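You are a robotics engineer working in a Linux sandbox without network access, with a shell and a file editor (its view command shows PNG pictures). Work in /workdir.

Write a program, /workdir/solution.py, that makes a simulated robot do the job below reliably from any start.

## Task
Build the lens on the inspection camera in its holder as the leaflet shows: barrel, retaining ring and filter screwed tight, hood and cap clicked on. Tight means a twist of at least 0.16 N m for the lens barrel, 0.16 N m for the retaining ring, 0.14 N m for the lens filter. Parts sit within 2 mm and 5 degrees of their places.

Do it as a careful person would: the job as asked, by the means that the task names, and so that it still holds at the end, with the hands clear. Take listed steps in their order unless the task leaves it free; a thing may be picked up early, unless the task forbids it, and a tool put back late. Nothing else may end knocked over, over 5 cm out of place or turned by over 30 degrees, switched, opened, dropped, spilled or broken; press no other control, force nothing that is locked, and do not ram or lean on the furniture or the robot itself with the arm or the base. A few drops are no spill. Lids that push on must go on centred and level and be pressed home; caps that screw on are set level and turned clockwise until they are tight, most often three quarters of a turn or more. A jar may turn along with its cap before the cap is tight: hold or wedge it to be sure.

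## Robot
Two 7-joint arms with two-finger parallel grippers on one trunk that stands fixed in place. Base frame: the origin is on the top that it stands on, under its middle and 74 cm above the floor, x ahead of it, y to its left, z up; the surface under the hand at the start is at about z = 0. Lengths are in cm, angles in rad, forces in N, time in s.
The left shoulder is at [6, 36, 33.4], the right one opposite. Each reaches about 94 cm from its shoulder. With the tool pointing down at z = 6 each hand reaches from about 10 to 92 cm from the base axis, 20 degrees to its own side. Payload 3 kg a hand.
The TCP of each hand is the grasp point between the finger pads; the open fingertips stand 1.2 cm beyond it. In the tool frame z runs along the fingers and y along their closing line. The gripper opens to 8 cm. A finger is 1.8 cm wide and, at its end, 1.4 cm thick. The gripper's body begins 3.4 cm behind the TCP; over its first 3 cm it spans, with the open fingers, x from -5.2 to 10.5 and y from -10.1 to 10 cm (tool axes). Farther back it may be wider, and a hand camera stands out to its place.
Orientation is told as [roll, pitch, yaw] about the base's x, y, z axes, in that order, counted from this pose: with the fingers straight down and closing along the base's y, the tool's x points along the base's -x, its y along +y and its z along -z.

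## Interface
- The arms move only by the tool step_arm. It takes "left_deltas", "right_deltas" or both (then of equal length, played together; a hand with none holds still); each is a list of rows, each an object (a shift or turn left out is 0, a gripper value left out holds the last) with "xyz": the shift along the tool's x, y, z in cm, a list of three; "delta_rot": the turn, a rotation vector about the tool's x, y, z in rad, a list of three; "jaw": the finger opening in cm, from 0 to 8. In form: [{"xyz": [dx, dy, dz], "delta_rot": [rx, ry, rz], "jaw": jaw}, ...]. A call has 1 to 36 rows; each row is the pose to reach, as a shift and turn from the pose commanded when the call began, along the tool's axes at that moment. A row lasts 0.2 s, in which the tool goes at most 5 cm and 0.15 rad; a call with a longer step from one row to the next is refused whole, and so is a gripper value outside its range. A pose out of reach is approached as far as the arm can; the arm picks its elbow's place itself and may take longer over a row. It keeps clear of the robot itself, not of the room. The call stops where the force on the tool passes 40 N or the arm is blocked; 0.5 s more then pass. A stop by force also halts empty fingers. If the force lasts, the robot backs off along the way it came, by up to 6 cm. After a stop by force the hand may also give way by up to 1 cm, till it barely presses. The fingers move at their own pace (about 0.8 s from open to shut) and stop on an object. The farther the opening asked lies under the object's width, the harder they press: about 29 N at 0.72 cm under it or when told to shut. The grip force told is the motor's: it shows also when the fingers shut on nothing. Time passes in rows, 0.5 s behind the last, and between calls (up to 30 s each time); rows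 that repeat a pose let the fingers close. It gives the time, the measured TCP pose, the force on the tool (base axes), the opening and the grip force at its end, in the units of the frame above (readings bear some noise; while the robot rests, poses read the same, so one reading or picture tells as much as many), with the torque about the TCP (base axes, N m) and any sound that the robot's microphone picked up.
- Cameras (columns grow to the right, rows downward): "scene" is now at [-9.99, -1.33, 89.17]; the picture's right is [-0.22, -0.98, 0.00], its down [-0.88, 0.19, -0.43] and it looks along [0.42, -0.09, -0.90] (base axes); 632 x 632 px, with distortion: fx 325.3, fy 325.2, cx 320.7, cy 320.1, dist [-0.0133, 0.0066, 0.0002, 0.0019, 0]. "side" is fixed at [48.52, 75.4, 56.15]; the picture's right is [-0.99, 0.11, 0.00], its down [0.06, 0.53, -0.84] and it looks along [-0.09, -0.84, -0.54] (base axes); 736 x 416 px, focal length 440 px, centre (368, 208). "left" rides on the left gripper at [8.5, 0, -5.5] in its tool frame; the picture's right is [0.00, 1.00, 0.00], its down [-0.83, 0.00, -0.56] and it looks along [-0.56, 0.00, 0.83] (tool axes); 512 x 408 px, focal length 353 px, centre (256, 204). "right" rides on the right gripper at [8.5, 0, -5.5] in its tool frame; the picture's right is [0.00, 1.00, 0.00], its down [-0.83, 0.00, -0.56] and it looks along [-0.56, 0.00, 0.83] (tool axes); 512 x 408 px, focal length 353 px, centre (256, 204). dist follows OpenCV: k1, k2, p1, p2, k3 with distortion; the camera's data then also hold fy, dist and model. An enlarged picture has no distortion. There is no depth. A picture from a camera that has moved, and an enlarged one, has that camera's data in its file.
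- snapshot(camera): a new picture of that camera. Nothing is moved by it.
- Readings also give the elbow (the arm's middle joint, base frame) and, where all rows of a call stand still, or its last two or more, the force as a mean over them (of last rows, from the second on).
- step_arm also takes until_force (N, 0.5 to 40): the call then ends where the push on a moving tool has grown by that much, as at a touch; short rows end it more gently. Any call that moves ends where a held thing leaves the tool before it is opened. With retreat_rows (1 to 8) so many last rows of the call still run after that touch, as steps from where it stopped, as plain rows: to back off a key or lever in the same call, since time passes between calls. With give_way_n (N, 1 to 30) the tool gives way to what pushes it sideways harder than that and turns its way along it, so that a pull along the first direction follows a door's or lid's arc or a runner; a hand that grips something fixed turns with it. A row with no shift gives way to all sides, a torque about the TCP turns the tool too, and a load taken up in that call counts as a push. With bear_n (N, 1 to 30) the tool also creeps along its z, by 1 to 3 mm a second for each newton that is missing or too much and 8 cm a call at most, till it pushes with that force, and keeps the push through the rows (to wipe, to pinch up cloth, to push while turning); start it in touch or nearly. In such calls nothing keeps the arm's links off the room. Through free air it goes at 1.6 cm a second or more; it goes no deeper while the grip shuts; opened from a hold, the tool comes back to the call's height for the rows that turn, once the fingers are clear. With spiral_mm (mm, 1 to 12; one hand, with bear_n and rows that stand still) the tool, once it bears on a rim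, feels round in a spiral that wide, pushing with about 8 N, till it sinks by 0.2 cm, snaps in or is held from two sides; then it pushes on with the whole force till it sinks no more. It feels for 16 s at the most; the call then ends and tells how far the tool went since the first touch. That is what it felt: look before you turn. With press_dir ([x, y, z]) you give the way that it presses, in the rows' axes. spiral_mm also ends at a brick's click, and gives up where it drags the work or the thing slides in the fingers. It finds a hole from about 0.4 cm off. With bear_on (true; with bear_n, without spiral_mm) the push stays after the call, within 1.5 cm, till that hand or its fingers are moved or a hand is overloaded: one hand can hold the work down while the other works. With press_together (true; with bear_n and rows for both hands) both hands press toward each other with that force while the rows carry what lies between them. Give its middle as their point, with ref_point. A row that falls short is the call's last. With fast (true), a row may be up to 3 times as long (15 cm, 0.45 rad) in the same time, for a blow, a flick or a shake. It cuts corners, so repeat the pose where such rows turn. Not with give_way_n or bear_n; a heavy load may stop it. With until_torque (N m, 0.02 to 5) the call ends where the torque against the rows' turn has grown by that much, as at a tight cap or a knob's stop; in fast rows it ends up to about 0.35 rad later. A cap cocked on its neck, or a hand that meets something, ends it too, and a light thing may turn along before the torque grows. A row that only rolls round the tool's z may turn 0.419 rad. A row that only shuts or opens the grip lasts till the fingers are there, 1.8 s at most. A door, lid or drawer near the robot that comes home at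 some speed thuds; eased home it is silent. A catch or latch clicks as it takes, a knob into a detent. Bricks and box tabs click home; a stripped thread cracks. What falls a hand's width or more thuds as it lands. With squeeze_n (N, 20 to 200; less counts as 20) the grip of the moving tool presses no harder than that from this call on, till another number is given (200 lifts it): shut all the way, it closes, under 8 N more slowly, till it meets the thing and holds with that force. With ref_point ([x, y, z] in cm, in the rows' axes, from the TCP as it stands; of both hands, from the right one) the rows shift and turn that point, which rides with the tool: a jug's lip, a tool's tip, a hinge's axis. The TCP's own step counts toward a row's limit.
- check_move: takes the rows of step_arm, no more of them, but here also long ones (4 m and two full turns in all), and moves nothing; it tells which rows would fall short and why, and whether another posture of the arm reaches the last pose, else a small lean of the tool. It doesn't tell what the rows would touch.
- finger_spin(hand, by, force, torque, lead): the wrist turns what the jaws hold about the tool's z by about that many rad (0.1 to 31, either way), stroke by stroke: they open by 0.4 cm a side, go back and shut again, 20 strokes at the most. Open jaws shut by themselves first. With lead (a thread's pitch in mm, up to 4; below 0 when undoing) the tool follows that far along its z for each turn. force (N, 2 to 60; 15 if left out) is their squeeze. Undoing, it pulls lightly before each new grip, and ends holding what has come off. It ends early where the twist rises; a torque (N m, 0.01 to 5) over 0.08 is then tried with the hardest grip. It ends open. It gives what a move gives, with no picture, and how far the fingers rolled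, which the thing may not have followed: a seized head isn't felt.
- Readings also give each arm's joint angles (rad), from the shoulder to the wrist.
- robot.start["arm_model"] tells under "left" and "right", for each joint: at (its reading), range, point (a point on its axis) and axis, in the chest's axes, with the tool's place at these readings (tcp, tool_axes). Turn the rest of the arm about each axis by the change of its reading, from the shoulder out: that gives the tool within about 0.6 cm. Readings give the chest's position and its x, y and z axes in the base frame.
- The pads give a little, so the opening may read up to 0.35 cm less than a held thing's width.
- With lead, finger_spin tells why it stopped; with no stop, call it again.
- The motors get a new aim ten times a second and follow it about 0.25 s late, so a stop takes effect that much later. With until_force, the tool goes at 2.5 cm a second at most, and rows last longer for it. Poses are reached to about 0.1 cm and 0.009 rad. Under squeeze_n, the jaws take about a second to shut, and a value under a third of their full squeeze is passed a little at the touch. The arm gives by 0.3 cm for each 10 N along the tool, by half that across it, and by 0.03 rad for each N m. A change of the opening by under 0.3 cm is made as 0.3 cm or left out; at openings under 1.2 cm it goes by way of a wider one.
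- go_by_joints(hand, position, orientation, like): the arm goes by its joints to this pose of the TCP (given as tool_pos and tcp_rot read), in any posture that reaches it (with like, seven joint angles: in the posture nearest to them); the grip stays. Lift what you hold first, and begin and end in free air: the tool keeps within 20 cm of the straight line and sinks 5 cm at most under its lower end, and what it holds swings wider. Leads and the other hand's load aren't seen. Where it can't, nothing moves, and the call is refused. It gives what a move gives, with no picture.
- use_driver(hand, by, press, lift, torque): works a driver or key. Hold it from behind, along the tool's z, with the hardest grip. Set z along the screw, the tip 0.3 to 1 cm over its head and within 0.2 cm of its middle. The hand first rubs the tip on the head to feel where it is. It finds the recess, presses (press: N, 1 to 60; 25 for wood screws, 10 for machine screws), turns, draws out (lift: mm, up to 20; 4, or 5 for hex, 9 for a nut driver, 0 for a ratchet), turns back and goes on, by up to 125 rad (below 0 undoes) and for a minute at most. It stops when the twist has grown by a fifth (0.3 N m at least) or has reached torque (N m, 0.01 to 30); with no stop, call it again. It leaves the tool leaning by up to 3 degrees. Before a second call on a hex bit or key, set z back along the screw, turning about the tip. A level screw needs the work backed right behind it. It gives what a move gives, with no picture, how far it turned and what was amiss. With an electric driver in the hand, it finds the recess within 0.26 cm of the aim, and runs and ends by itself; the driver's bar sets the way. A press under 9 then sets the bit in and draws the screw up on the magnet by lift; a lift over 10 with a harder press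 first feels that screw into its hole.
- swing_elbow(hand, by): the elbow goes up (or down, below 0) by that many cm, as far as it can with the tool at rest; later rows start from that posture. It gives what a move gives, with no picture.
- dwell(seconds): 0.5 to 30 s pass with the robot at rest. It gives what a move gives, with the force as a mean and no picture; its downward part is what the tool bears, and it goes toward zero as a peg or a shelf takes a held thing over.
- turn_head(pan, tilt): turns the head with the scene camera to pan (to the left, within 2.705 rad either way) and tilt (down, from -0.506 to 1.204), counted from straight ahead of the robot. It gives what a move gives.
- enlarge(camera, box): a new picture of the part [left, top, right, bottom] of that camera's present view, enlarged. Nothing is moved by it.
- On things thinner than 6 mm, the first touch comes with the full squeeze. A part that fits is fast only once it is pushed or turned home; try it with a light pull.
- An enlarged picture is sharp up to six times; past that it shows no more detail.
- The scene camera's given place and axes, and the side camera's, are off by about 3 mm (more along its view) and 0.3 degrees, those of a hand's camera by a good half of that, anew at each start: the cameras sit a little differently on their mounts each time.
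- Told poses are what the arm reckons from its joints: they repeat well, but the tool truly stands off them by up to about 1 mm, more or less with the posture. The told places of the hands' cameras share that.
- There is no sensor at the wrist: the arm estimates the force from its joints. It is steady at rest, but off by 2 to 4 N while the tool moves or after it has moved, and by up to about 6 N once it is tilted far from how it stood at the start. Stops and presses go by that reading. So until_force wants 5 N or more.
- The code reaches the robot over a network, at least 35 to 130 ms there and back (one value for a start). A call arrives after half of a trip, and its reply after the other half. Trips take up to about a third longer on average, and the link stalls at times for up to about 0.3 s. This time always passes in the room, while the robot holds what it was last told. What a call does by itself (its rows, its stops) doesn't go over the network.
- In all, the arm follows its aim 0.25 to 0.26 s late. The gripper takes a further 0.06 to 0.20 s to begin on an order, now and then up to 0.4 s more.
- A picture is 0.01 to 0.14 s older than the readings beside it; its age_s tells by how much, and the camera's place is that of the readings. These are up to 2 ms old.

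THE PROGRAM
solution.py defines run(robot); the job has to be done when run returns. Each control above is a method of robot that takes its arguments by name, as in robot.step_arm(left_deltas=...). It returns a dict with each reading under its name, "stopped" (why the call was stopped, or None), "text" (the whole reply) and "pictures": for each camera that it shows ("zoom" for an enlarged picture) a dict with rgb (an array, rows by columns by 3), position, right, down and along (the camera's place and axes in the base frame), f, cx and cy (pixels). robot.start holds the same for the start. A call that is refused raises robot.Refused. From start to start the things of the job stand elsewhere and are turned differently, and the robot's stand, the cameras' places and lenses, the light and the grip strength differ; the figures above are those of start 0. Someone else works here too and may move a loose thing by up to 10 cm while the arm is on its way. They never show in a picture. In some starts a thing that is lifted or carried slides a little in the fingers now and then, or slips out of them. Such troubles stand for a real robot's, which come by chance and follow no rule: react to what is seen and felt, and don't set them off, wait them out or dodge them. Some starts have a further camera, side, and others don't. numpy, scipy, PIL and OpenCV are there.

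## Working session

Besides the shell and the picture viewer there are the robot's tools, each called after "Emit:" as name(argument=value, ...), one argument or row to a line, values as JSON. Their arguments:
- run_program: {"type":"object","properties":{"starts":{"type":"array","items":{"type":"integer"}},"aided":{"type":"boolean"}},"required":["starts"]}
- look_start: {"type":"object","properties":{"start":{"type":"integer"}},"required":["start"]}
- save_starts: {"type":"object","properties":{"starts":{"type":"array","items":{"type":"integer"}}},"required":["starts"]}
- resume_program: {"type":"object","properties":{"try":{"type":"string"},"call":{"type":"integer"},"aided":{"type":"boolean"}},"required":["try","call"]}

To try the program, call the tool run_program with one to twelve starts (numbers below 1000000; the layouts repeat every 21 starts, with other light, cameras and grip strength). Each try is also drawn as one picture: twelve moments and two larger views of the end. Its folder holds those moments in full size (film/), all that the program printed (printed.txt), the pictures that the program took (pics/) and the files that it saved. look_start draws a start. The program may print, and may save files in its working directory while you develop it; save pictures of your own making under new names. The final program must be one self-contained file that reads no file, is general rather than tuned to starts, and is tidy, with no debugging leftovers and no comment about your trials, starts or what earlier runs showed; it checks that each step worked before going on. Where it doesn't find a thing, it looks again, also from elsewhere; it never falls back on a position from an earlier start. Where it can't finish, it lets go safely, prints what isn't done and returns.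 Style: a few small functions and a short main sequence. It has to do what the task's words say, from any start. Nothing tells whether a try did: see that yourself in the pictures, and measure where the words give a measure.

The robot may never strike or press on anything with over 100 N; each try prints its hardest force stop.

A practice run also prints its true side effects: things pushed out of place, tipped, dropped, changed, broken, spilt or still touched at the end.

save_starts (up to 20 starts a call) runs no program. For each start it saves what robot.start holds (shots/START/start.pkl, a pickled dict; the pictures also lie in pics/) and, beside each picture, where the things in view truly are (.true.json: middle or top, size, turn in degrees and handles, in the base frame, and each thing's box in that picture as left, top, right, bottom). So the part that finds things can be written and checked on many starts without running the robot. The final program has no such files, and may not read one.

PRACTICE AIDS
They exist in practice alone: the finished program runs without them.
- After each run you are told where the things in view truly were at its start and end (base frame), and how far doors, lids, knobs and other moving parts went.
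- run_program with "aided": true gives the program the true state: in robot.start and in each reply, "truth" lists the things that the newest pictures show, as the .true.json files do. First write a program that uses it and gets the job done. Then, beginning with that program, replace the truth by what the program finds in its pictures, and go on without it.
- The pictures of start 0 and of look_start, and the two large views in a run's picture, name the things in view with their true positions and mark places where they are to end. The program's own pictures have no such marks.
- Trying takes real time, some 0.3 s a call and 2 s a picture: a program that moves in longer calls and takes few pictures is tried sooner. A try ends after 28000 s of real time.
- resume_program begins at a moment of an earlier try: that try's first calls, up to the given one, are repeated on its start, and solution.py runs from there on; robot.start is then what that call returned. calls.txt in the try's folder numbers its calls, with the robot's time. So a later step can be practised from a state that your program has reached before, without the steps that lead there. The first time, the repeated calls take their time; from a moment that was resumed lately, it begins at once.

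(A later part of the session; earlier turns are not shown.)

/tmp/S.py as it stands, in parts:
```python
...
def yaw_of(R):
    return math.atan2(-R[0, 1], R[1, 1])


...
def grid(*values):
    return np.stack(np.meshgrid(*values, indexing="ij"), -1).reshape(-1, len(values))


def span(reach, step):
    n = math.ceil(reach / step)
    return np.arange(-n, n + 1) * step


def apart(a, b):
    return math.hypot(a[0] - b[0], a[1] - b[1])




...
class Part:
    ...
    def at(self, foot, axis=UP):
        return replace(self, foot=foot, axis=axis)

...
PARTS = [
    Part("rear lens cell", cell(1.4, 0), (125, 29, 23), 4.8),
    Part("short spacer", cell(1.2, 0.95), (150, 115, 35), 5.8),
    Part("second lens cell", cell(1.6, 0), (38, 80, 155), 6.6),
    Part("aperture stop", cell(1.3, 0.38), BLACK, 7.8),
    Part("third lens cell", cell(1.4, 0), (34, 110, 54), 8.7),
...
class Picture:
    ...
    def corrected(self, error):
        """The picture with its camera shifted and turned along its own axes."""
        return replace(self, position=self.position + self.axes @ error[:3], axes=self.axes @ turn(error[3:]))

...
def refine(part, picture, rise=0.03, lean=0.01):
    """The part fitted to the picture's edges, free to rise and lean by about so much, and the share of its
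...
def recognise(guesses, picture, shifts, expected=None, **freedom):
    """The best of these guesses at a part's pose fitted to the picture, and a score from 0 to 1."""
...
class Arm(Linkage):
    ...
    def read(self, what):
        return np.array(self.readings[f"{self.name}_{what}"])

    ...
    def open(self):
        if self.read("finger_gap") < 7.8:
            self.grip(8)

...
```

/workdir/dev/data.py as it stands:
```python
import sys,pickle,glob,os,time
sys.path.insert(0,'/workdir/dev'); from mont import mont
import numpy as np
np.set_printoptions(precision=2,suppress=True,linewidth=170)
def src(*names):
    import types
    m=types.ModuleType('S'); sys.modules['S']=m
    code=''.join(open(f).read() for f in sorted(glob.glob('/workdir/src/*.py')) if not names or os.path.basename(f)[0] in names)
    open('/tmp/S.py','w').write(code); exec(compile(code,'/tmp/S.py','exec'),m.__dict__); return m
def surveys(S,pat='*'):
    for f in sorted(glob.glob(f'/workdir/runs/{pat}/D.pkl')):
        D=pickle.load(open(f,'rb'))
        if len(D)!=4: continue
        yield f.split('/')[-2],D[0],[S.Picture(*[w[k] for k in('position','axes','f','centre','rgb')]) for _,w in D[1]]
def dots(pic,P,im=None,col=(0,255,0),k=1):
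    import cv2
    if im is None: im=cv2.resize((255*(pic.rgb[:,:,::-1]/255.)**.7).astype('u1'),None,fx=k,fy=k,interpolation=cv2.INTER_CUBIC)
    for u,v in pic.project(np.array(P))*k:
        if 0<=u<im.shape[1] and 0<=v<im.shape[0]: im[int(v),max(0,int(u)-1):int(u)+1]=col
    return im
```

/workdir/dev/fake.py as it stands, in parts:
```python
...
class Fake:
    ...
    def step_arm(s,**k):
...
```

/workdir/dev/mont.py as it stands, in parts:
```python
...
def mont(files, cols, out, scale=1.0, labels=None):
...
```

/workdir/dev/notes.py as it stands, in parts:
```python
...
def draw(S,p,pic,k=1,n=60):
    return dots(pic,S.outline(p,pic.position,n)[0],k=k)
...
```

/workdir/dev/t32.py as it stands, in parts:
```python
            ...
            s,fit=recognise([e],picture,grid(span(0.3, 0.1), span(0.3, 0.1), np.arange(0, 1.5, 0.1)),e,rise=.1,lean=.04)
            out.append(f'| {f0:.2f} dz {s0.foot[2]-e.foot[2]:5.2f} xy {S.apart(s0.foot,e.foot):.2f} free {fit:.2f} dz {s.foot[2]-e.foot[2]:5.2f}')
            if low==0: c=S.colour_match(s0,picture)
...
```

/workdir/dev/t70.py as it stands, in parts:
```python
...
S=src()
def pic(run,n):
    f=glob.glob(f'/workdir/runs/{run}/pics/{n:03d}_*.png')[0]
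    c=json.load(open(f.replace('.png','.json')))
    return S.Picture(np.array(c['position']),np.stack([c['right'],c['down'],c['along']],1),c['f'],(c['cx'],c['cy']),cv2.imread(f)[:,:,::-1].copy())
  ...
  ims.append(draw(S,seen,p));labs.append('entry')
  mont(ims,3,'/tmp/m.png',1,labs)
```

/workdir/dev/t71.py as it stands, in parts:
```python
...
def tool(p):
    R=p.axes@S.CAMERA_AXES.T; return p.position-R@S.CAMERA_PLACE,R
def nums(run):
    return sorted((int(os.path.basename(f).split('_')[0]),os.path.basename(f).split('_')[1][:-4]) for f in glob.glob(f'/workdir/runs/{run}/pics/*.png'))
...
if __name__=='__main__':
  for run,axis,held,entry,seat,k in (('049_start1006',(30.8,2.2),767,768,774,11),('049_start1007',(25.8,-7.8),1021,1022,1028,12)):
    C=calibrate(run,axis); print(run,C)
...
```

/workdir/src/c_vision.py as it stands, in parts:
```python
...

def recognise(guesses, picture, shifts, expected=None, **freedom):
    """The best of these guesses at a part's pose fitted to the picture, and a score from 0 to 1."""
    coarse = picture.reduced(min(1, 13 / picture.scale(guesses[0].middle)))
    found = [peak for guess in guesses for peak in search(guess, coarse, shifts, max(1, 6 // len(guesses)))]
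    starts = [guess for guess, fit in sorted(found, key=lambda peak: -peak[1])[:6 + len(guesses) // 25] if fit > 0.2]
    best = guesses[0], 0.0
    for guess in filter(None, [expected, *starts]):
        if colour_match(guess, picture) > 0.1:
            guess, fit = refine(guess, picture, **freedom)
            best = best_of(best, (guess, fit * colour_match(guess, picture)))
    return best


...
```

```bash
cd /workdir/dev && cat > t72.py <<'EOF'
from t71 import *
ims=[];labs=[]
for run,axis,entry,k,err,top in (('049_start1006',(30.8,2.2),768,11,np.array([-0.035, -0.206, -0.145, -0.008, -0.002,  0.]),[30.826,  2.207]),('049_start1007',(25.8,-7.8),1022,12,np.array([ 0.06 ,  0.021, -0.147,  0.   ,  0.002, -0.   ]),[25.812, -7.718])):
    built=[p.at(np.array([*top[:2],p.seat])) for p in S.PARTS[:k]]
    p=pic(run,entry).corrected(err)
    front=built[7] if k==11 else built[11]
    b=S.replace(front,patch=None,among=[q for q in built if q is not front])
    rng=np.random.default_rng(0); res=[]
    for i in range(30):
        bb=b.at(b.foot+[*rng.normal(size=2)*0.015,0])
        seen,fit=S.recognise([bb],p,S.grid(S.span(.5,.05),S.span(.5,.05),[0]),bb,rise=0,lean=0.004)
        res.append((round(fit,2),*(seen.top-b.top)[:2].round(2)))
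    print(run,sorted(set(res)))
    s2,f2=S.refine(b,p,rise=0,lean=0.004)
    if k==12: ims+=[draw(S,b,p,k=2,n=120)[:700,150:900],draw(S,seen,p,k=2,n=120)[:700,150:900]]; labs+=['expected',f'free {fit:.2f}']
mont(ims,2,'/tmp/m.png',1,labs)
EOF
python3 t72.py
```

```text
049_start1006 [(np.float64(0.44), np.float64(0.02), np.float64(0.0)), (np.float64(0.45), np.float64(0.03), np.float64(0.01)), (np.float64(0.46), np.float64(0.02), np.float64(0.0)), (np.float64(0.46), np.float64(0.03), np.float64(0.01)), (np.float64(0.47), np.float64(0.02), np.float64(0.0)), (np.float64(0.47), np.float64(0.03), np.float64(0.01)), (np.float64(0.48), np.float64(0.01), np.float64(-0.0)), (np.float64(0.48), np.float64(0.02), np.float64(-0.0)), (np.float64(0.49), np.float64(0.01), np.float64(-0.0)), (np.float64(0.5), np.float64(0.01), np.float64(-0.0)), (np.float64(0.5), np.float64(0.04), np.float64(0.01)), (np.float64(0.51), np.float64(0.04), np.float64(0.01)), (np.float64(0.52), np.float64(0.04), np.float64(0.01)), (np.float64(0.55), np.float64(0.01), np.float64(-0.01)), (np.float64(0.58), np.float64(0.01), np.float64(-0.01))]
049_start1007 [(np.float64(0.53), np.float64(0.25), np.float64(-0.16)), (np.float64(0.53), np.float64(0.25), np.float64(-0.14)), (np.float64(0.55), np.float64(0.25), np.float64(-0.16)), (np.float64(0.55), np.float64(0.26), np.float64(-0.16)), (np.float64(0.56), np.float64(0.24), np.float64(-0.14)), (np.float64(0.58), np.float64(0.24), np.float64(-0.14)), (np.float64(0.59), np.float64(0.24), np.float64(-0.14)), (np.float64(0.6), np.float64(0.24), np.float64(-0.14))]
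```

View /tmp/m.png

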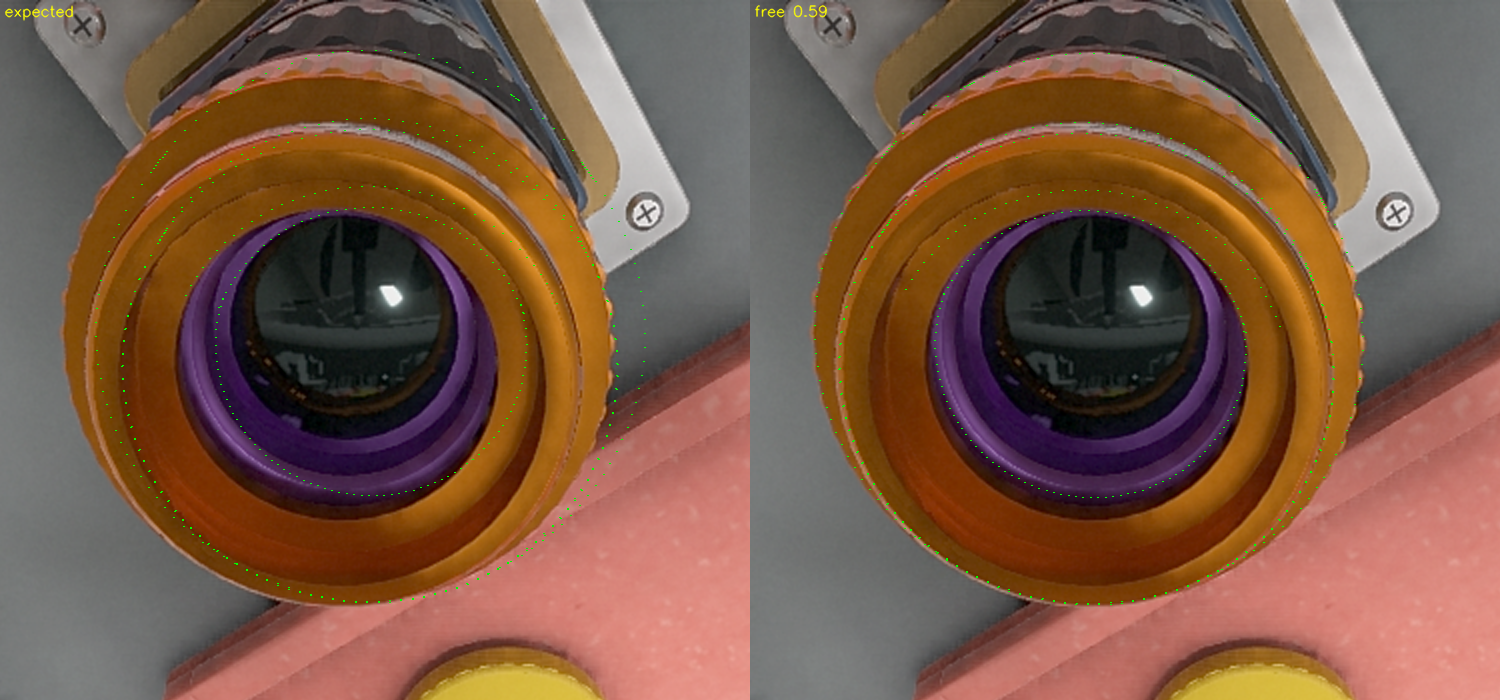

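```bash
cd /workdir/dev && cat > t73.py <<'EOF'
from t71 import *
run='049_start1007'
err,top=np.array([ 0.06 ,  0.021, -0.147,  0.   ,  0.002, -0.   ]),[25.812, -7.718]
built=[p.at(np.array([*top[:2],p.seat])) for p in S.PARTS[:12]]
front=built[11]
b=S.replace(front,patch=None,among=[q for q in built if q is not front])
print([n for n in nums(run) if 960<n[0]<1035])
for n in [n for n,k in nums(run) if 975<n<1035 and k=='zoom']+[1041,1042]:
    p0=pic(run,n); p=p0.corrected(err); t,R=tool(p0)
    if S.apart(t,top)>6 and n<1040: continue
    seen,fit=S.recognise([b],p,S.grid(S.span(.5,.05),S.span(.5,.05),[0]),b,rise=0.03,lean=0.004)
    print(n,'tcp',t,'yaw',round(np.degrees(S.yaw_of(R))),'z',R[:,2],'fit',round(fit,2),seen.top-b.top)
run='049_start1006'
for n in [n for n,k in nums(run) if 730<n<780 and k=='zoom']:
    t,R=tool(pic(run,n)); print(n,'tcp',t,'yaw',round(np.degrees(S.yaw_of(R))),'z',R[:,2])
EOF
python3 t73.py; grep -n "top retaining" ../runs/04[3-8]*/log.txt | awk '{print}' | cut -c1-170
```

```text
[(970, 'zoom'), (972, 'zoom'), (987, 'zoom'), (988, 'zoom'), (993, 'zoom'), (1008, 'zoom'), (1010, 'zoom'), (1021, 'zoom'), (1022, 'zoom'), (1028, 'zoom'), (1030, 'zoom'), (1032, 'zoom')]
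987 tcp [28.672 -3.57  15.976] yaw 55 z [ 0.002  0.004 -1.   ] fit 0.03 [ 0.009 -0.029  0.002]
988 tcp [28.683 -3.571 15.986] yaw 55 z [ 0.002  0.004 -1.   ] fit 0.0 [0. 0. 0.]
993 tcp [25.821 -7.717 13.55 ] yaw 55 z [ 0.002  0.005 -1.   ] fit 0.42 [0.142 0.224 0.05 ]
1021 tcp [28.655 -3.569 16.702] yaw 55 z [ 0.003  0.004 -1.   ] fit 0.45 [ 0.243 -0.136  0.006]
1022 tcp [28.664 -3.564 16.682] yaw 55 z [ 0.003  0.004 -1.   ] fit 0.56 [ 0.256 -0.163  0.004]
1028 tcp [25.952 -7.843 14.744] yaw 55 z [-0.001 -0.    -1.   ] fit 0.5 [ 0.018  0.008 -0.002]
1030 tcp [25.971 -7.83  16.794] yaw 55 z [-0.001 -0.    -1.   ] fit 0.57 [ 0.034  0.001 -0.004]
1032 tcp [26.058 -7.769 19.753] yaw 55 z [-0.     0.001 -1.   ] fit 0.64 [ 0.037  0.026 -0.016]
1041 tcp [ 35.062 -10.973  29.904] yaw 0 z [-0.339 -0.002 -0.941] fit 0.57 [ 0.052 -0.019 -0.017]
1042 tcp [ 35.06  -10.976  29.92 ] yaw 0 z [-0.338 -0.001 -0.941] fit 0.54 [ 0.047 -0.015 -0.015]
737 tcp [31.422 -2.759 17.162] yaw -84 z [-0.002 -0.002 -1.   ]
738 tcp [31.426 -2.78  17.155] yaw -84 z [-0.002 -0.002 -1.   ]
746 tcp [30.754  2.229 10.915] yaw -84 z [-0.002 -0.002 -1.   ]
755 tcp [14.716 -0.093  9.213] yaw -40 z [ 0.    -0.001 -1.   ]
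757 tcp [14.571 -0.093  4.749] yaw -40 z [-0.002 -0.002 -1.   ]
767 tcp [33.861 -1.823 15.865] yaw -54 z [-0.001 -0.003 -1.   ]
768 tcp [33.861 -1.822 15.864] yaw -54 z [-0.001 -0.003 -1.   ]
774 tcp [30.693  2.607 13.514] yaw -54 z [-0.     0.005 -1.   ]
776 tcp [30.681  2.656 15.475] yaw -54 z [ 0.     0.005 -1.   ]
778 tcp [30.671  2.646 18.523] yaw -54 z [ 0.     0.005 -1.   ]
../runs/044_start30/log.txt:194:  [88] top retaining ring 0.64 [ 0.01  0.   -0.  ] | true [30.8, 7.2] [11.7, 13.7] 0 seen [30.86  7.19] 11.7
../runs/044_start31/log.txt:358:  [137] top retaining ring 0.68 [-0.01 -0.02 -0.  ] | true [30.8, -2.8] [11.7, 13.7] 0 seen [30.74 -2.83] 11.7
../runs/044_start32/log.txt:190:  [87] top retaining ring 0.66 [-0.04  0.   -0.  ] | true [30.8, -2.8] [11.7, 13.7] 0 seen [30.74 -2.84] 11.7
../runs/045_start33/log.txt:271:  [108] top retaining ring 0.57 [ 0.02  0.01 -0.  ] | true [30.8, 7.2] [11.7, 13.7] 0 seen [30.81  7.26] 11.7
../runs/045_start34/log.txt:205:  [91] top retaining ring 0.62 [ 0.  0. -0.] | true [30.8, 7.2] [11.7, 13.7] 0 seen [30.79  7.19] 11.7
../runs/045_start36/log.txt:213:  [97] top retaining ring 0.57 [-0.01 -0.02 -0.  ] | true [30.8, -12.8] [11.7, 13.7] 0 seen [ 30.78 -12.77] 11.7
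../runs/046_start35/log.txt:219:  [92] top retaining ring 0.54 [ 0.  0. -0.] | true [30.8, -2.8] [11.7, 13.7] 0 seen [30.85 -2.78] 11.7
../runs/046_start37/log.txt:189:  [87] top retaining ring 0.51 [-0.   -0.02 -0.  ] | true [30.8, 7.2] [11.7, 13.7] 0 seen [30.76  7.08] 11.7
../runs/046_start38/log.txt:192:  [89] top retaining ring 0.54 [ 0.   -0.02 -0.  ] | true [30.8, -7.8] [11.7, 13.7] 0 seen [30.79 -7.8 ] 11.7
../runs/046_start39/log.txt:304:  [107] top retaining ring 0.56 [-0.03 -0.02 -0.  ] | true [30.8, 2.2] [11.7, 13.7] 0 seen [30.77  2.13] 11.7
../runs/046_start40/log.txt:184:  [87] top retaining ring 0.59 [ 0.    0.03 -0.  ] | true [30.8, 2.2] [11.7, 13.7] 0 seen [30.84  2.11] 11.7
../runs/046_start41/log.txt:206:  [94] top retaining ring 0.49 [-0.25  0.18 -0.  ] | true [25.6, -7.6] [11.7, 13.9] 1 seen [25.56 -7.56] 11.7
../runs/047_start55/log.txt:271:  [105] top retaining ring 0.58 [ 0.01  0.04 -0.  ] | true [30.8, 7.2] [11.7, 13.7] 0 seen [30.77  7.27] 11.7
../runs/048_start40/log.txt:118:  [41] top retaining ring 0.56 [-0.01  0.03 -0.  ] | true [30.8, 2.2] [11.7, 13.7] 0 seen [30.83  2.11] 11.7
../runs/048_start40/log.txt:147:  [49] top retaining ring 0.5 [-0.04 -0.02 -0.  ] | true [30.8, 2.2] [11.7, 13.7] 0 seen [30.83  2.18] 11.7
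```

```bash
cd /workdir && cat > solution.py <<'EOF'
import numpy as np
def show(tag, r):
    print(tag, {k: r[k] for k in r if k.startswith('left_') and 'elbow' not in k}, r.get('stopped'), r.get('heard'))
    for t in r.get('truth', []):
        if t['name'] in ('retaining ring', 'lens barrel'): print('   ', t)
def run(robot):
    show('start', robot.start); print(robot.start['text'])
    show('pic', robot.snapshot(camera='left'))
    for force in (7, 9):
        rows = [{"xyz": [0, 0, 0.15 * k]} for k in range(1, 10 if force == 7 else 7)]
        r = robot.step_arm(left_deltas=rows, until_force=force); show(f'lower {force}', r); print(r['text'])
        show('pic', robot.snapshot(camera='left'))
    show('open', robot.step_arm(left_deltas=[{"jaw": 6.18}]))
    show('pic', robot.snapshot(camera='left'))
EOF
```

```text
(no output)
```

Emit:
resume_program(
  try="049_start1006",
  call=711,
  aided=true,
)

```text
start 1006: the program ran to its end; ended at 948 s after 7 calls; force stops 2, the hardest at 49 N; side effects: none; picture: runs/050_start1006/film.png
truly, at the start (base frame, cm): rear lens cell middle [37.3, 2.2, 0.7], turned 57.0 degrees; short spacer middle [36.3, 17.8, 1.4], turned -18.0 degrees; second lens cell middle [44.9, 47.8, 0.8], turned 46.0 degrees; aperture stop middle [18.5, 28.3, 0.7], turned -3.0 degrees; third lens cell middle [44.3, 29.5, 0.7], turned 0.0 degrees; long spacer middle [44.3, 20.2, 0.9], turned 5.0 degrees; front lens cell middle [54.9, 35.3, 0.8], turned 99.0 degrees; iris ring middle [45.6, 0.4, 0.7], turned 15.0 degrees; scale ring middle [25.6, -19.7, 1.4], turned 148.0 degrees; focus ring middle [51.0, -19.2, 1.8], turned -160.0 degrees; lens barrel middle [37.8, -46.2, 2.2], turned 140.0 degrees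; retaining ring middle [14.5, -0.1, 1.0], turned -161.0 degrees; lens filter middle [15.6, -17.2, 0.7], turned 175.0 degrees; lens hood middle [28.9, -32.4, 2.1], turned -119.0 degrees; dust cap middle [26.7, 29.3, 1.5], turned 23.0 degrees; leaflet middle [60.5, 7.4, 13.3], turned -90.0 degrees
truly, at the end (base frame, cm): rear lens cell middle [31.0, 2.0, 5.7], turned 134.0 degrees; short spacer middle [31.1, 2.0, 6.6], turned -39.0 degrees; second lens cell middle [31.1, 1.9, 7.6], turned -25.0 degrees; aperture stop middle [31.2, 1.9, 8.6], turned 80.0 degrees; third lens cell middle [31.2, 1.9, 9.6], turned -49.0 degrees; long spacer middle [31.3, 1.9, 10.8], turned -49.0 degrees; front lens cell middle [31.4, 1.8, 12.1], turned 94.0 degrees; iris ring middle [31.0, 2.1, 6.3], turned 50.0 degrees; scale ring middle [31.1, 2.0, 7.5], turned -149.0 degrees; focus ring middle [24.9, 4.6, 2.2], turned -62.0 degrees; lens barrel middle [31.2, 2.0, 8.7], turned 147.0 degrees; retaining ring middle [28.7, 8.7, 2.3], turned -143.0 degrees; lens filter middle [15.6, -17.2, 0.7], turned 175.0 degrees; lens hood middle [28.9, -32.4, 2.1], turned -119.0 degrees; dust cap middle [26.7, 29.3, 1.5], turned 23.0 degrees; inspection camera middle [30.9, 2.2, 3.2], turned -90.0 degrees
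manded pose now lies on the row's line, as far along as the tool got None
    {'name': 'lens barrel', 'centre': [31.2, 2.0, 8.7], 'size': [4.7, 4.7, 8.2], 'yaw': 147.0, 'tilt': 3, 'foot_top_z': [4.5, 13.0]}
    {'name': 'retaining ring', 'centre': [30.7, 2.5, 13.8], 'size': [4.7, 4.7, 2.0], 'yaw': -175.0, 'tilt': 3, 'foot_top_z': [12.6, 14.9]}
clock: 946.5
left_tool_pos: [30.69, 2.49, 14.44]
left_tcp_rot: [-0.002, -0.002, -0.941]
left_ft_force: [0.0, 1.8, 1.7]
left_ft_torque: [-0.32, -0.01, 0.19]
left_finger_gap: 4.63
left_grasp_force: 20.2
left_joint angles: [1.052, -0.024, -0.117, 2.677, -0.002, 0.487, -0.003]
left_elbow: [10.51, 29.99, 65.19]
right_tool_pos: [48.99, -32.99, 37.02]
right_tcp_rot: [-0.002, 0.002, 0.072]
right_ft_force: [2.7, -1.1, -1.8]
right_ft_torque: [-0.01, 0.28, -0.05]
right_finger_gap: 6.22
right_grasp_force: 0.1
right_joint angles: [0.061, -0.382, 0.009, 2.372, 0.002, 1.154, -0.003]
right_elbow: [1.9, -36.18, 65.8]
left joints allow a turn about the tool's z of: [3.665, -1.92]
chest position: [-0.02, 0.01, 33.39]
chest axes: [[1.0, 0.0, 0.0], [0.0, 1.0, 0.0], [0.0, 0.0, 1.0]]
stops so far: 2, the hardest at 49 N
stopped in row 4 (left hand): the force on the tool changed by as much as was asked; the commanded pose now lies on the row's line, as far along as the tool got
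pic {} None None
    {'name': 'lens barrel', 'centre': [31.2, 2.0, 8.7], 'size': [4.7, 4.7, 8.2], 'yaw': 147.0, 'tilt': 3, 'foot_top_z': [4.5, 13.0]}
    {'name': 'retaining ring', 'centre': [30.7, 2.5, 13.8], 'size': [4.7, 4.7, 2.0], 'yaw': -175.0, 'tilt': 3, 'foot_top_z': [12.6, 14.9]}
open {'left_tool_pos': [30.69, 2.49, 14.44], 'left_tcp_rot': [-0.002, -0.002, -0.941], 'left_ft_force': [0.3, 1.6, 1.1], 'left_mean force': [0.2, 1.57, 1.16], 'left_ft_torque': [-0.34, 0.03, 0.18], 'left_finger_gap': 6.13, 'left_grasp_force': 0.0, 'left_joint angles': [1.052, -0.024, -0.117, 2.677, -0.002, 0.485, -0.003]} None None
    {'name': 'lens barrel', 'centre': [31.2, 2.0, 8.7], 'size': [4.7, 4.7, 8.2], 'yaw': 147.0, 'tilt': 3, 'foot_top_z': [4.5, 13.0]}
    {'name': 'retaining ring', 'centre': [28.7, 8.7, 2.3], 'size': [4.7, 4.7, 2.0], 'yaw': -143.0, 'tilt': 151, 'foot_top_z': [-0.2, 4.7]}
pic {} None None
    {'name': 'lens barrel', 'centre': [31.2, 2.0, 8.7], 'size': [4.7, 4.7, 8.2], 'yaw': 147.0, 'tilt': 3, 'foot_top_z': [4.5, 13.0]}
    {'name': 'retaining ring', 'centre': [28.7, 8.7, 2.3], 'size': [4.7, 4.7, 2.0], 'yaw': -143.0, 'tilt': 151, 'foot_top_z': [-0.2, 4.7]}
```

```bash
cd /workdir && cp old/final_v2.py solution.py; grep -E "^(start|lower|open|pic)|stopped" runs/050_start1006/printed.txt | cut -c1-420; sed -n 640,716p runs/049_start1006/calls.txt | tr '\n' ';' | cut -c1-200; ls runs/050_start1006/ runs/050_start1006/pics | head -20
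```

```text
start {'left_tool_pos': [30.69, 2.5, 14.66], 'left_tcp_rot': [0.0, 0.0, -0.939], 'left_ft_force': [0.9, 1.1, 1.3], 'left_ft_torque': [-0.32, 0.12, 0.08], 'left_finger_gap': 4.62, 'left_grasp_force': 19.8, 'left_joint angles': [1.054, -0.03, -0.12, 2.676, -0.007, 0.496, 0.003]} None thud
pic {} None None
lower 7 {'left_tool_pos': [30.68, 2.51, 14.45], 'left_tcp_rot': [-0.002, -0.002, -0.941], 'left_ft_force': [0.1, 1.5, 2.1], 'left_ft_torque': [-0.26, 0.03, 0.15], 'left_finger_gap': 4.63, 'left_grasp_force': 20.1, 'left_joint angles': [1.052, -0.024, -0.119, 2.679, -0.002, 0.487, -0.003]} stopped in row 4 (left hand): the force on the tool changed by as much as was asked; the commanded pose now lies on the row's line
stopped in row 4 (left hand): the force on the tool changed by as much as was asked; the commanded pose now lies on the row's line, as far along as the tool got
pic {} None None
lower 9 {'left_tool_pos': [30.69, 2.49, 14.44], 'left_tcp_rot': [-0.002, -0.002, -0.941], 'left_ft_force': [0.0, 1.8, 1.7], 'left_ft_torque': [-0.32, -0.01, 0.19], 'left_finger_gap': 4.63, 'left_grasp_force': 20.2, 'left_joint angles': [1.052, -0.024, -0.117, 2.677, -0.002, 0.487, -0.003]} stopped in row 4 (left hand): the force on the tool changed by as much as was asked; the commanded pose now lies on the row's lin
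stopped in row 4 (left hand): the force on the tool changed by as much as was asked; the commanded pose now lies on the row's line, as far along as the tool got
pic {} None None
open {'left_tool_pos': [30.69, 2.49, 14.44], 'left_tcp_rot': [-0.002, -0.002, -0.941], 'left_ft_force': [0.3, 1.6, 1.1], 'left_mean force': [0.2, 1.57, 1.16], 'left_ft_torque': [-0.34, 0.03, 0.18], 'left_finger_gap': 6.13, 'left_grasp_force': 0.0, 'left_joint angles': [1.052, -0.024, -0.117, 2.677, -0.002, 0.485, -0.003]} None None
pic {} None None
640 861.3 s step_arm;641 863.0 s step_arm;642 863.0 s enlarge;643 867.7 s check_move;644 867.8 s check_move;645 867.8 s check_move;646 868.9 s go_by_joints;647 870.8 s go_by_joints;648 872.8 s go_by_j
runs/050_start1006/:
calls.txt
film
film.png
pics
printed.txt
solution.py

runs/050_start1006/pics:
768_left.json
768_left.png
770_left.json
770_left.png
772_left.json
772_left.png
774_left.json
774_left.png
```

```bash
cd /workdir/dev && cat > t74.py <<'EOF'
from t71 import *
run='049_start1006'; ims=[];labs=[]
for err,top in ((np.array([-0.035, -0.206, -0.145, -0.008, -0.002,  0.]),[30.826,  2.207]),(np.array([-0.025, -0.064, -0.038, 0, -0.002, 0]),[30.844,  2.249])):
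  p=pic(run,768).corrected(err)
  for off in ([0,0],[.3,0],[-.3,0],[0,.3],[0,-.3],[-.2,.25],[.2,-.25]):
    built=[q.at(np.array([*(np.array(top)+(off if i in(5,6) else [0,0])),q.seat])) for i,q in enumerate(S.PARTS[:11])]
    front=built[7]
    b=S.replace(front,patch=None,among=[q for q in built if q is not front])
    seen,fit=S.recognise([b],p,S.grid(S.span(.5,.05),S.span(.5,.05),[0]),b,rise=0,lean=0.004)
    s2,f2=S.refine(b.at(np.array([30.69,2.52,4.4])),p,rise=0,lean=0.004)
    s3,f3=S.refine(b,p,rise=0,lean=0.004)
    print(off,'best',round(fit,2),seen.top,'| from wrong place',round(f2,2),s2.top,'| from expected',round(f3,2),s3.top)
    if off==[0,0] : ims+=[draw(S,s2,p,k=2,n=120)[:750,150:900],draw(S,s3,p,k=2,n=120)[:750,150:900]]; labs+=[f'wrong {f2:.2f}',f'right {f3:.2f}']
mont(ims[:2],2,'/tmp/m.png',1,labs)
EOF
python3 t74.py
```

```text
[0, 0] best 0.47 [30.857  2.214 12.6  ] | from wrong place 0.37 [30.701  2.586 12.6  ] | from expected 0.46 [30.843  2.208 12.6  ]
[0.3, 0] best 0.51 [30.862  2.214 12.6  ] | from wrong place 0.37 [30.701  2.586 12.6  ] | from expected 0.44 [30.847  2.21  12.6  ]
[-0.3, 0] best 0.56 [30.868  2.211 12.6  ] | from wrong place 0.34 [30.699  2.587 12.6  ] | from expected 0.44 [30.857  2.213 12.6  ]
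[0, 0.3] best 0.53 [30.836  2.199 12.6  ] | from wrong place 0.36 [30.705  2.583 12.6  ] | from expected 0.44 [30.85   2.215 12.6  ]
[0, -0.3] best 0.48 [30.859  2.215 12.6  ] | from wrong place 0.4 [30.696  2.591 12.6  ] | from expected 0.45 [30.848  2.211 12.6  ]
[-0.2, 0.25] best 0.6 [30.833  2.193 12.6  ] | from wrong place 0.36 [30.705  2.582 12.6  ] | from expected 0.45 [30.857  2.215 12.6  ]
[0.2, -0.25] best 0.46 [30.843  2.209 12.6  ] | from wrong place 0.4 [30.696  2.592 12.6  ] | from expected 0.46 [30.843  2.209 12.6  ]
[0, 0] best 0.49 [30.901  2.152 12.6  ] | from wrong place 0.41 [30.67   2.533 12.6  ] | from expected 0.49 [30.901  2.152 12.6  ]
[0.3, 0] best 0.47 [30.901  2.153 12.6  ] | from wrong place 0.39 [30.667  2.531 12.6  ] | from expected 0.47 [30.901  2.153 12.6  ]
[-0.3, 0] best 0.51 [30.899  2.153 12.6  ] | from wrong place 0.37 [30.669  2.532 12.6  ] | from expected 0.51 [30.899  2.153 12.6  ]
[0, 0.3] best 0.53 [30.901  2.153 12.6  ] | from wrong place 0.37 [30.669  2.532 12.6  ] | from expected 0.52 [30.901  2.155 12.6  ]
[0, -0.3] best 0.47 [30.901  2.152 12.6  ] | from wrong place 0.41 [30.67   2.533 12.6  ] | from expected 0.47 [30.901  2.152 12.6  ]
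[-0.2, 0.25] best 0.56 [30.9    2.154 12.6  ] | from wrong place 0.37 [30.669  2.532 12.6  ] | from expected 0.56 [30.9    2.154 12.6  ]
[0.2, -0.25] best 0.47 [30.9    2.153 12.6  ] | from wrong place 0.41 [30.67   2.534 12.6  ] | from expected 0.47 [30.9    2.153 12.6  ]
```

View /tmp/m.png

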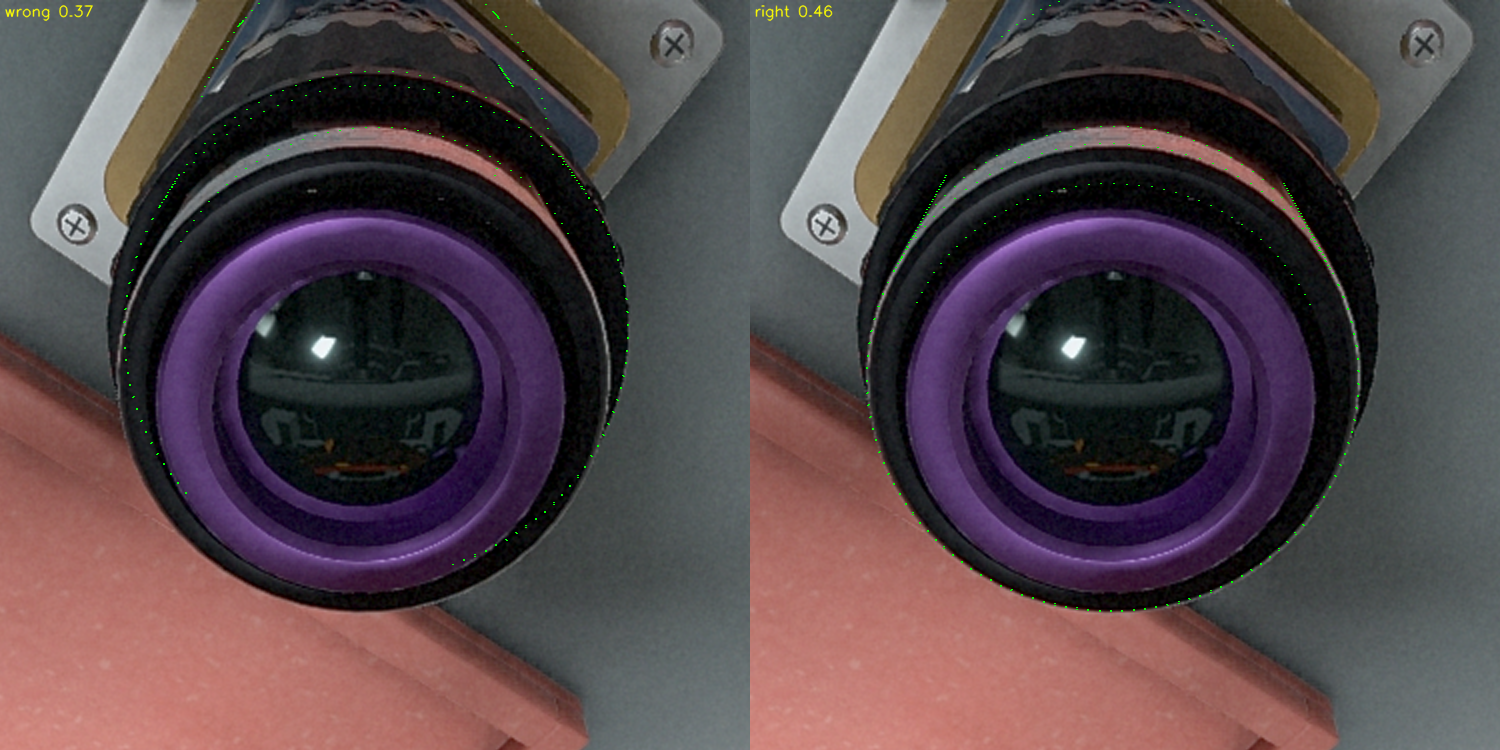

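```bash
cd /workdir && python3 - <<'EOF'
import re,glob,collections,numpy as np
D=collections.defaultdict(list)
for f in sorted(glob.glob('runs/04[3-8]*/log.txt')):
    L=open(f).read().split('\n'); name=None; seq=[]
    for i,l in enumerate(L):
        m=re.match(r"\s+\[\d+\] held (.*?) [\d.]+ \[",l)
        if m: name=m[1]; seq=[]; D[name].append(seq)
        m=re.match(r"\s+lowered \[(.*?)\] \[(.*?)\]",l)
        if m: seq.append((float(m[1].split()[2]),'touch' in L[i-1] or 'touch' in L[i-2] and 'lowered' not in L[i-1]))
for k,v in D.items():
    v=[s for s in v if s]
    print(f'{k:18s}',' '.join('/'.join(f"{z:.2f}{'t' if t else ''}" for z,t in s) for s in v))
EOF
grep -h "held thing" runs/04[0-8]*/log.txt | awk '{print $3}' | sort | uniq -c; cat dev/lay.py; cat dev/fake.py
```

```text
rear lens cell     0.02t 0.00t 0.32t/0.29t/0.19 -0.01 0.06t -0.01t 0.03t 0.04t 0.09t 0.02t 0.05t -0.00 0.02t -0.02t 0.03t 0.03t 0.06 0.03t 0.19t -0.00t
short spacer       -0.01t 0.04 0.02 0.03t -0.01 0.04t 0.02t -0.02 0.04t 0.03 0.06 0.05t 0.05t 0.02 0.04t 0.04t 0.02 0.02t -0.08t 0.03t
second lens cell   0.02 0.04t -0.02t 0.02 0.04t 0.07t -0.01t -0.01 -0.02t 0.09t 0.04 0.02t 0.02t 0.03 0.03t -0.03t 0.07t 0.06t -0.04t 0.01
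aperture stop      -0.01 0.04t 0.01 -0.01t 0.04t 0.02 -0.06t 0.02t -0.02t -0.00 -0.03 0.04 -0.01 0.04t 0.07 0.03t 0.05t 0.09t -0.06t 0.01t
third lens cell    0.03t -0.08 -0.01t 0.00 0.03t 0.08t -0.03 0.09t 0.06 -0.01t 0.02 0.02 0.06 -0.03 0.02t 0.07t 0.09t -0.06 -0.04t 0.01t
long spacer        0.03t 0.02t 0.07t 0.08t 0.02 0.04t 0.06 -0.03 -0.03 -0.04t 0.03 0.04 0.05t -0.03 0.05t 0.03t -0.03 0.07t -0.03 -0.00
front lens cell    0.04t -0.02t -0.02 -0.08 -0.00t 0.06t 0.03t -0.00t 0.02t 0.01t -0.02 -0.05t 0.03 0.04t 0.04t -0.01 0.03 0.01t -0.01 0.02t
lens barrel        0.33t 0.38t 0.52t 0.29t 0.34t 0.31t 0.35t 0.34t 0.29t 0.37t 0.54t 0.41t 0.33t 0.36t 0.39t 0.34t 0.31t 0.30t 2.33t/0.37t 0.32t
iris ring          2.55 2.62 2.66 2.70 2.55 2.54 2.58 2.53 2.46 2.58 2.52 2.62 2.63 2.53 2.57
scale ring         1.47 1.39 1.42 1.33 5.05t/4.95t/1.49 1.37 1.35 5.75t/1.41 1.37 1.34 1.30 1.32 1.48 5.74t/1.41 1.43
focus ring         0.08t 0.07t 0.08t 0.09 0.09t 4.51t/-0.00 0.00 0.03t 0.06t 0.06t 0.05t 0.12t 0.05t 0.12t 0.03
retaining ring     0.29t 0.24t 0.28t 0.26t 0.17t 0.23t 0.71t/0.63t/0.29t 0.28t 0.25t 0.29t 0.22t 0.33t 0.29t 0.31t 0.31t
lens filter        0.16t 0.21t 0.22t 0.13t 0.21t 0.11t 0.15t 0.15t 0.16t 0.13t 0.18t 0.14t 0.21t 0.14t 0.16t
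lens hood          0.10t 0.15t 0.15t 0.12t 0.11 0.06t 0.07 0.12t 0.10t 0.09t 0.12t 0.15t 0.11t
dust cap           0.19t 0.17t 0.10t 0.13t 0.17t 0.13t 0.15t 0.19t 0.19t 0.12t 0.17t 0.23t 0.16t
      3 Trouble('the
      7 go_by_joints
      1 step_arm
      5 the
# cache of layouts (bench furniture + true parts)
from fake import *
def layouts(S,which=None):
    fn='/workdir/dev/lay.pkl'; L=pickle.load(open(fn,'rb')) if os.path.exists(fn) else {}
    for f in sorted(glob.glob('/workdir/runs/01[3-9]_*/D.pkl'))+['/workdir/runs/012_start13/D.pkl']:
        n=int(f.split('start')[1].split('/')[0])%21
        if n in L: continue
        T,W,Z,_=pickle.load(open(f,'rb')); b=S.Bench(); b.learn([S.Picture(**w) for _,w in W])
        m=max((b.guess(b.mount,s,S.Picture(**z),3) for _,s,z in Z),key=lambda q:q[1])[0]; P=[]
        for p in b.parts:
            t=T[p.name]; c=np.array(t['centre'])
            if 'barrel' in p.name:
                G=[b.guess(p,s,S.Picture(**z),4) for _,s,z in Z if S.apart(s,c)<5] or [b.guess(p,c,S.Picture(**w),1) for _,w in W if S.Picture(**w).shows(c)]
                g=max(G,key=lambda q:q[1])[0]; P.append((g.foot,g.axis))
            else: P.append((np.r_[c[:2],t['foot_top_z'][0]],S.UP))
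        tb=lambda B:[(t.middle,t.axes,t.half,t.rounding) for t in B]
        L[n]=dict(mount=m.foot,parts=P,trays=tb(b.trays),leaflet=tb(b.leaflet),limits=b.limits); pickle.dump(L,open(fn,'wb'))
    for n in sorted(L):
        if which and n not in which: continue
        st=L[n]; r=Fake(n,S); job=S.Job(r); b=job.bench
        for p,(f_,a) in zip(b.parts,st['parts']): p.foot,p.axis=f_,a
        b.mount.foot,b.mount.axis=st['mount'],S.UP; b.trays=[S.Block(*t) for t in st['trays']]; b.leaflet=[S.Block(*t) for t in st['leaflet']]; b.limits=st['limits']
        for a in job.arms: job.park(a); a.mount=b.mount.top
        yield n,r,job
from data import *
from scipy.spatial.transform import Rotation
class Fake:
    """kinematic stand-in"""
    def __init__(s,n,S=None):
        s.start=pickle.load(open(f'/workdir/shots/{n}/start.pkl','rb')); s.S=S; s.R=dict(s.start); s.t=0
        if S: s.arms={k:S.Arm(s,k,s.R) for k in('left','right')}
    def set(s,name,p,R,j):
        s.R[name+'_tool_pos']=np.array(p); s.R[name+'_tcp_rot']=Rotation.from_matrix(R@s.S.tool_axes(0).T).as_euler('xyz'); s.R[name+'_joint angles']=np.array(j)
    def reply(s): return {**{k:v for k,v in s.R.items() if k.startswith(('left_','right_'))},'stopped':None,'text':''}
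    def step_arm(s,**k):
        for name in('left','right'):
            if name+'_deltas' in k:
                a=s.arms[name]; p,R=a.pose(); j=a.read('joint angles')[None]
                for r in k[name+'_deltas']:
                    if 'jaw' in r: s.R[name+'_finger_gap']=r['jaw']
                    q=(p+R@r['xyz'],R@s.S.turn(r['delta_rot'])); j=a.solve(*q,j); s.t+=0.2
                    if np.isnan(j[0,0]): break
                    s.set(name,*q,j[0])
        s.t+=.5; s.n+=1
        return s.reply()
    n=0
    class Refused(Exception): pass
    def check_move(s,**k): return {'text':''}
    def go_by_joints(s,hand,position,orientation,like):
        s.t+=1+abs(np.array(like)-s.R[hand+'_joint angles']).max()*1.25; s.n+=1
        s.R[hand+'_joint angles']=np.array(like); s.R[hand+'_tool_pos']=np.array(position); s.R[hand+'_tcp_rot']=np.array(orientation); return s.reply()
```

```bash
cd /workdir && python3 - <<'EOF'
import glob
for f in sorted(glob.glob('runs/049_*/calls.txt')):
    C=[l.split() for l in open(f)]; T=[float(c[1]) for c in C]; K=[c[3] for c in C]; out=[]
    for i in range(len(C)-8):
        if K[i]=='enlarge' and K[i+1]=='enlarge' and K[i-1]=='check_move' and K[i+2]=='step_arm':
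            j=i+2; d=[]
            while K[j]=='step_arm': d.append(f'{T[j]-T[j-1]:.1f}'); j+=1
            out.append(','.join(d[1:]))
    print(f[9:18],len(C),'searches',sum(k=='snapshot' for k in K),' | '.join(out[-8:]))
EOF
```

```text
start1000 875 searches 47 7.8,4.9,1.2,0.9 | 0.8,7.4,1.2,0.8 | 0.9,0.8,1.9,6.6,1.0,0.8 | 0.8,7.9,1.4,0.8 | 0.8,0.8,2.8,1.2,0.8 | 2.1,1.0,0.8 | 0.9,0.8,2.4,1.0,0.8 | 2.2,1.0,0.8
start1001 809 searches 28 0.7,0.8,7.7,5.3,1.1,0.7 | 7.6,1.2,0.7 | 7.1,1.0,0.7 | 7.9,1.1,0.8 | 2.7,1.0,0.7 | 0.8,0.7,2.1,0.9,0.8 | 2.3,0.9,0.8 | 2.3,0.9,0.8
start1002 877 searches 50 7.8,5.2,1.0,0.9 | 7.6,1.0,0.8 | 7.4,1.2,0.8 | 7.8,1.0,0.8 | 0.8,0.8,2.6,1.0,0.8 | 2.1,1.1,0.9 | 2.0,1.0,0.8 | 0.8,2.3,1.0,0.8
start1003 773 searches 28 0.8,7.3,1.2,0.7 | 2.8,1.4,1.6,1.1 | 7.1,1.0,0.7 | 7.8,0.9,0.8 | 2.6,0.9,0.8 | 0.8,0.7,2.1,1.1,0.8 | 1.7,1.0,0.7 | 2.3,1.1,0.8
start1004 903 searches 50 0.7,1.0,7.8,5.1,1.2,0.8 | 7.6,1.0,0.8 | 0.8,7.2,1.0,0.7 | 7.7,1.0,0.8 | 2.5,1.0,0.8 | 2.3,0.9,0.8 | 0.8,0.8,1.9,1.0,0.8 | 0.8,0.8,2.2,1.0,0.7
start1005 967 searches 47 7.8,5.0,1.2,0.7 | 0.7,0.8,7.4,1.0,0.8 | 0.8,0.7,7.4,1.0,0.8 | 0.8,7.8,0.9,0.8 | 2.2,1.2,0.8 | 2.2,1.0,0.8 | 1.8,1.0,0.8 | 0.8,0.8,2.3,1.7,0.8
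start1006 1465 searches 163 1.8,1.4,0.9 | 0.8,0.7,7.8,5.2,1.1,0.8 | 0.8,0.8,7.5,1.0,0.8 | 0.7,0.8,2.2,2.0,1.5,1.2 | 7.2,1.0,0.8 | 0.8,0.8,1.5,1.5,1.6,1.7 | 0.9,0.7,7.6,1.0,0.8 | 2.2,1.6,0.9,0.8
start1007 1728 searches 226 0.8,0.8,1.7,1.0,0.7 | 1.8,1.3,0.8 | 7.7,4.8,1.1,0.8 | 7.5,1.2,0.7 | 7.2,0.9,0.8 | 0.8,0.7,7.9,0.9,0.9 | 2.2,1.0,0.7 | 1.9,1.2,0.7
start1008 747 searches 28 0.8,0.9,7.8,5.2,1.0,0.8 | 7.4,1.0,0.9 | 0.8,0.8,7.3,1.5,0.8 | 0.8,0.9,7.6,1.2,0.9 | 0.9,0.8,2.4,1.0,0.9 | 0.8,0.8,2.2,1.0,0.9 | 0.8,0.9,2.2,1.0,0.9 | 2.2,1.1,0.8
start1009 1076 searches 85 7.8,4.7,0.9,0.8 | 7.6,0.9,0.8 | 0.7,0.8,7.5,1.0,0.7 | 0.7,0.8,7.5,1.4,0.7 | 2.6,1.3,0.8 | 2.3,0.9,0.8 | 0.7,2.0,0.9,0.8 | 1.9,1.2,0.8
start1010 771 searches 28 7.7,4.8,1.1,0.8 | 7.4,0.9,0.7 | 0.7,0.8,7.1,1.0,0.7 | 0.8,0.8,7.8,0.9,0.8 | 1.8,1.7,1.7,0.9,0.8 | 0.7,1.8,0.9,0.8 | 1.9,0.9,0.8 | 1.9,1.1,1.0
start1011 787 searches 28 7.8,4.7,1.0,0.7 | 7.4,0.9,0.8 | 7.4,1.1,0.8 | 7.7,1.4,0.7 | 2.5,0.9,0.8 | 0.8,0.7,2.0,1.6,0.7 | 0.8,0.7,2.4,0.9,0.8 | 0.8,2.2,1.1,0.9
```

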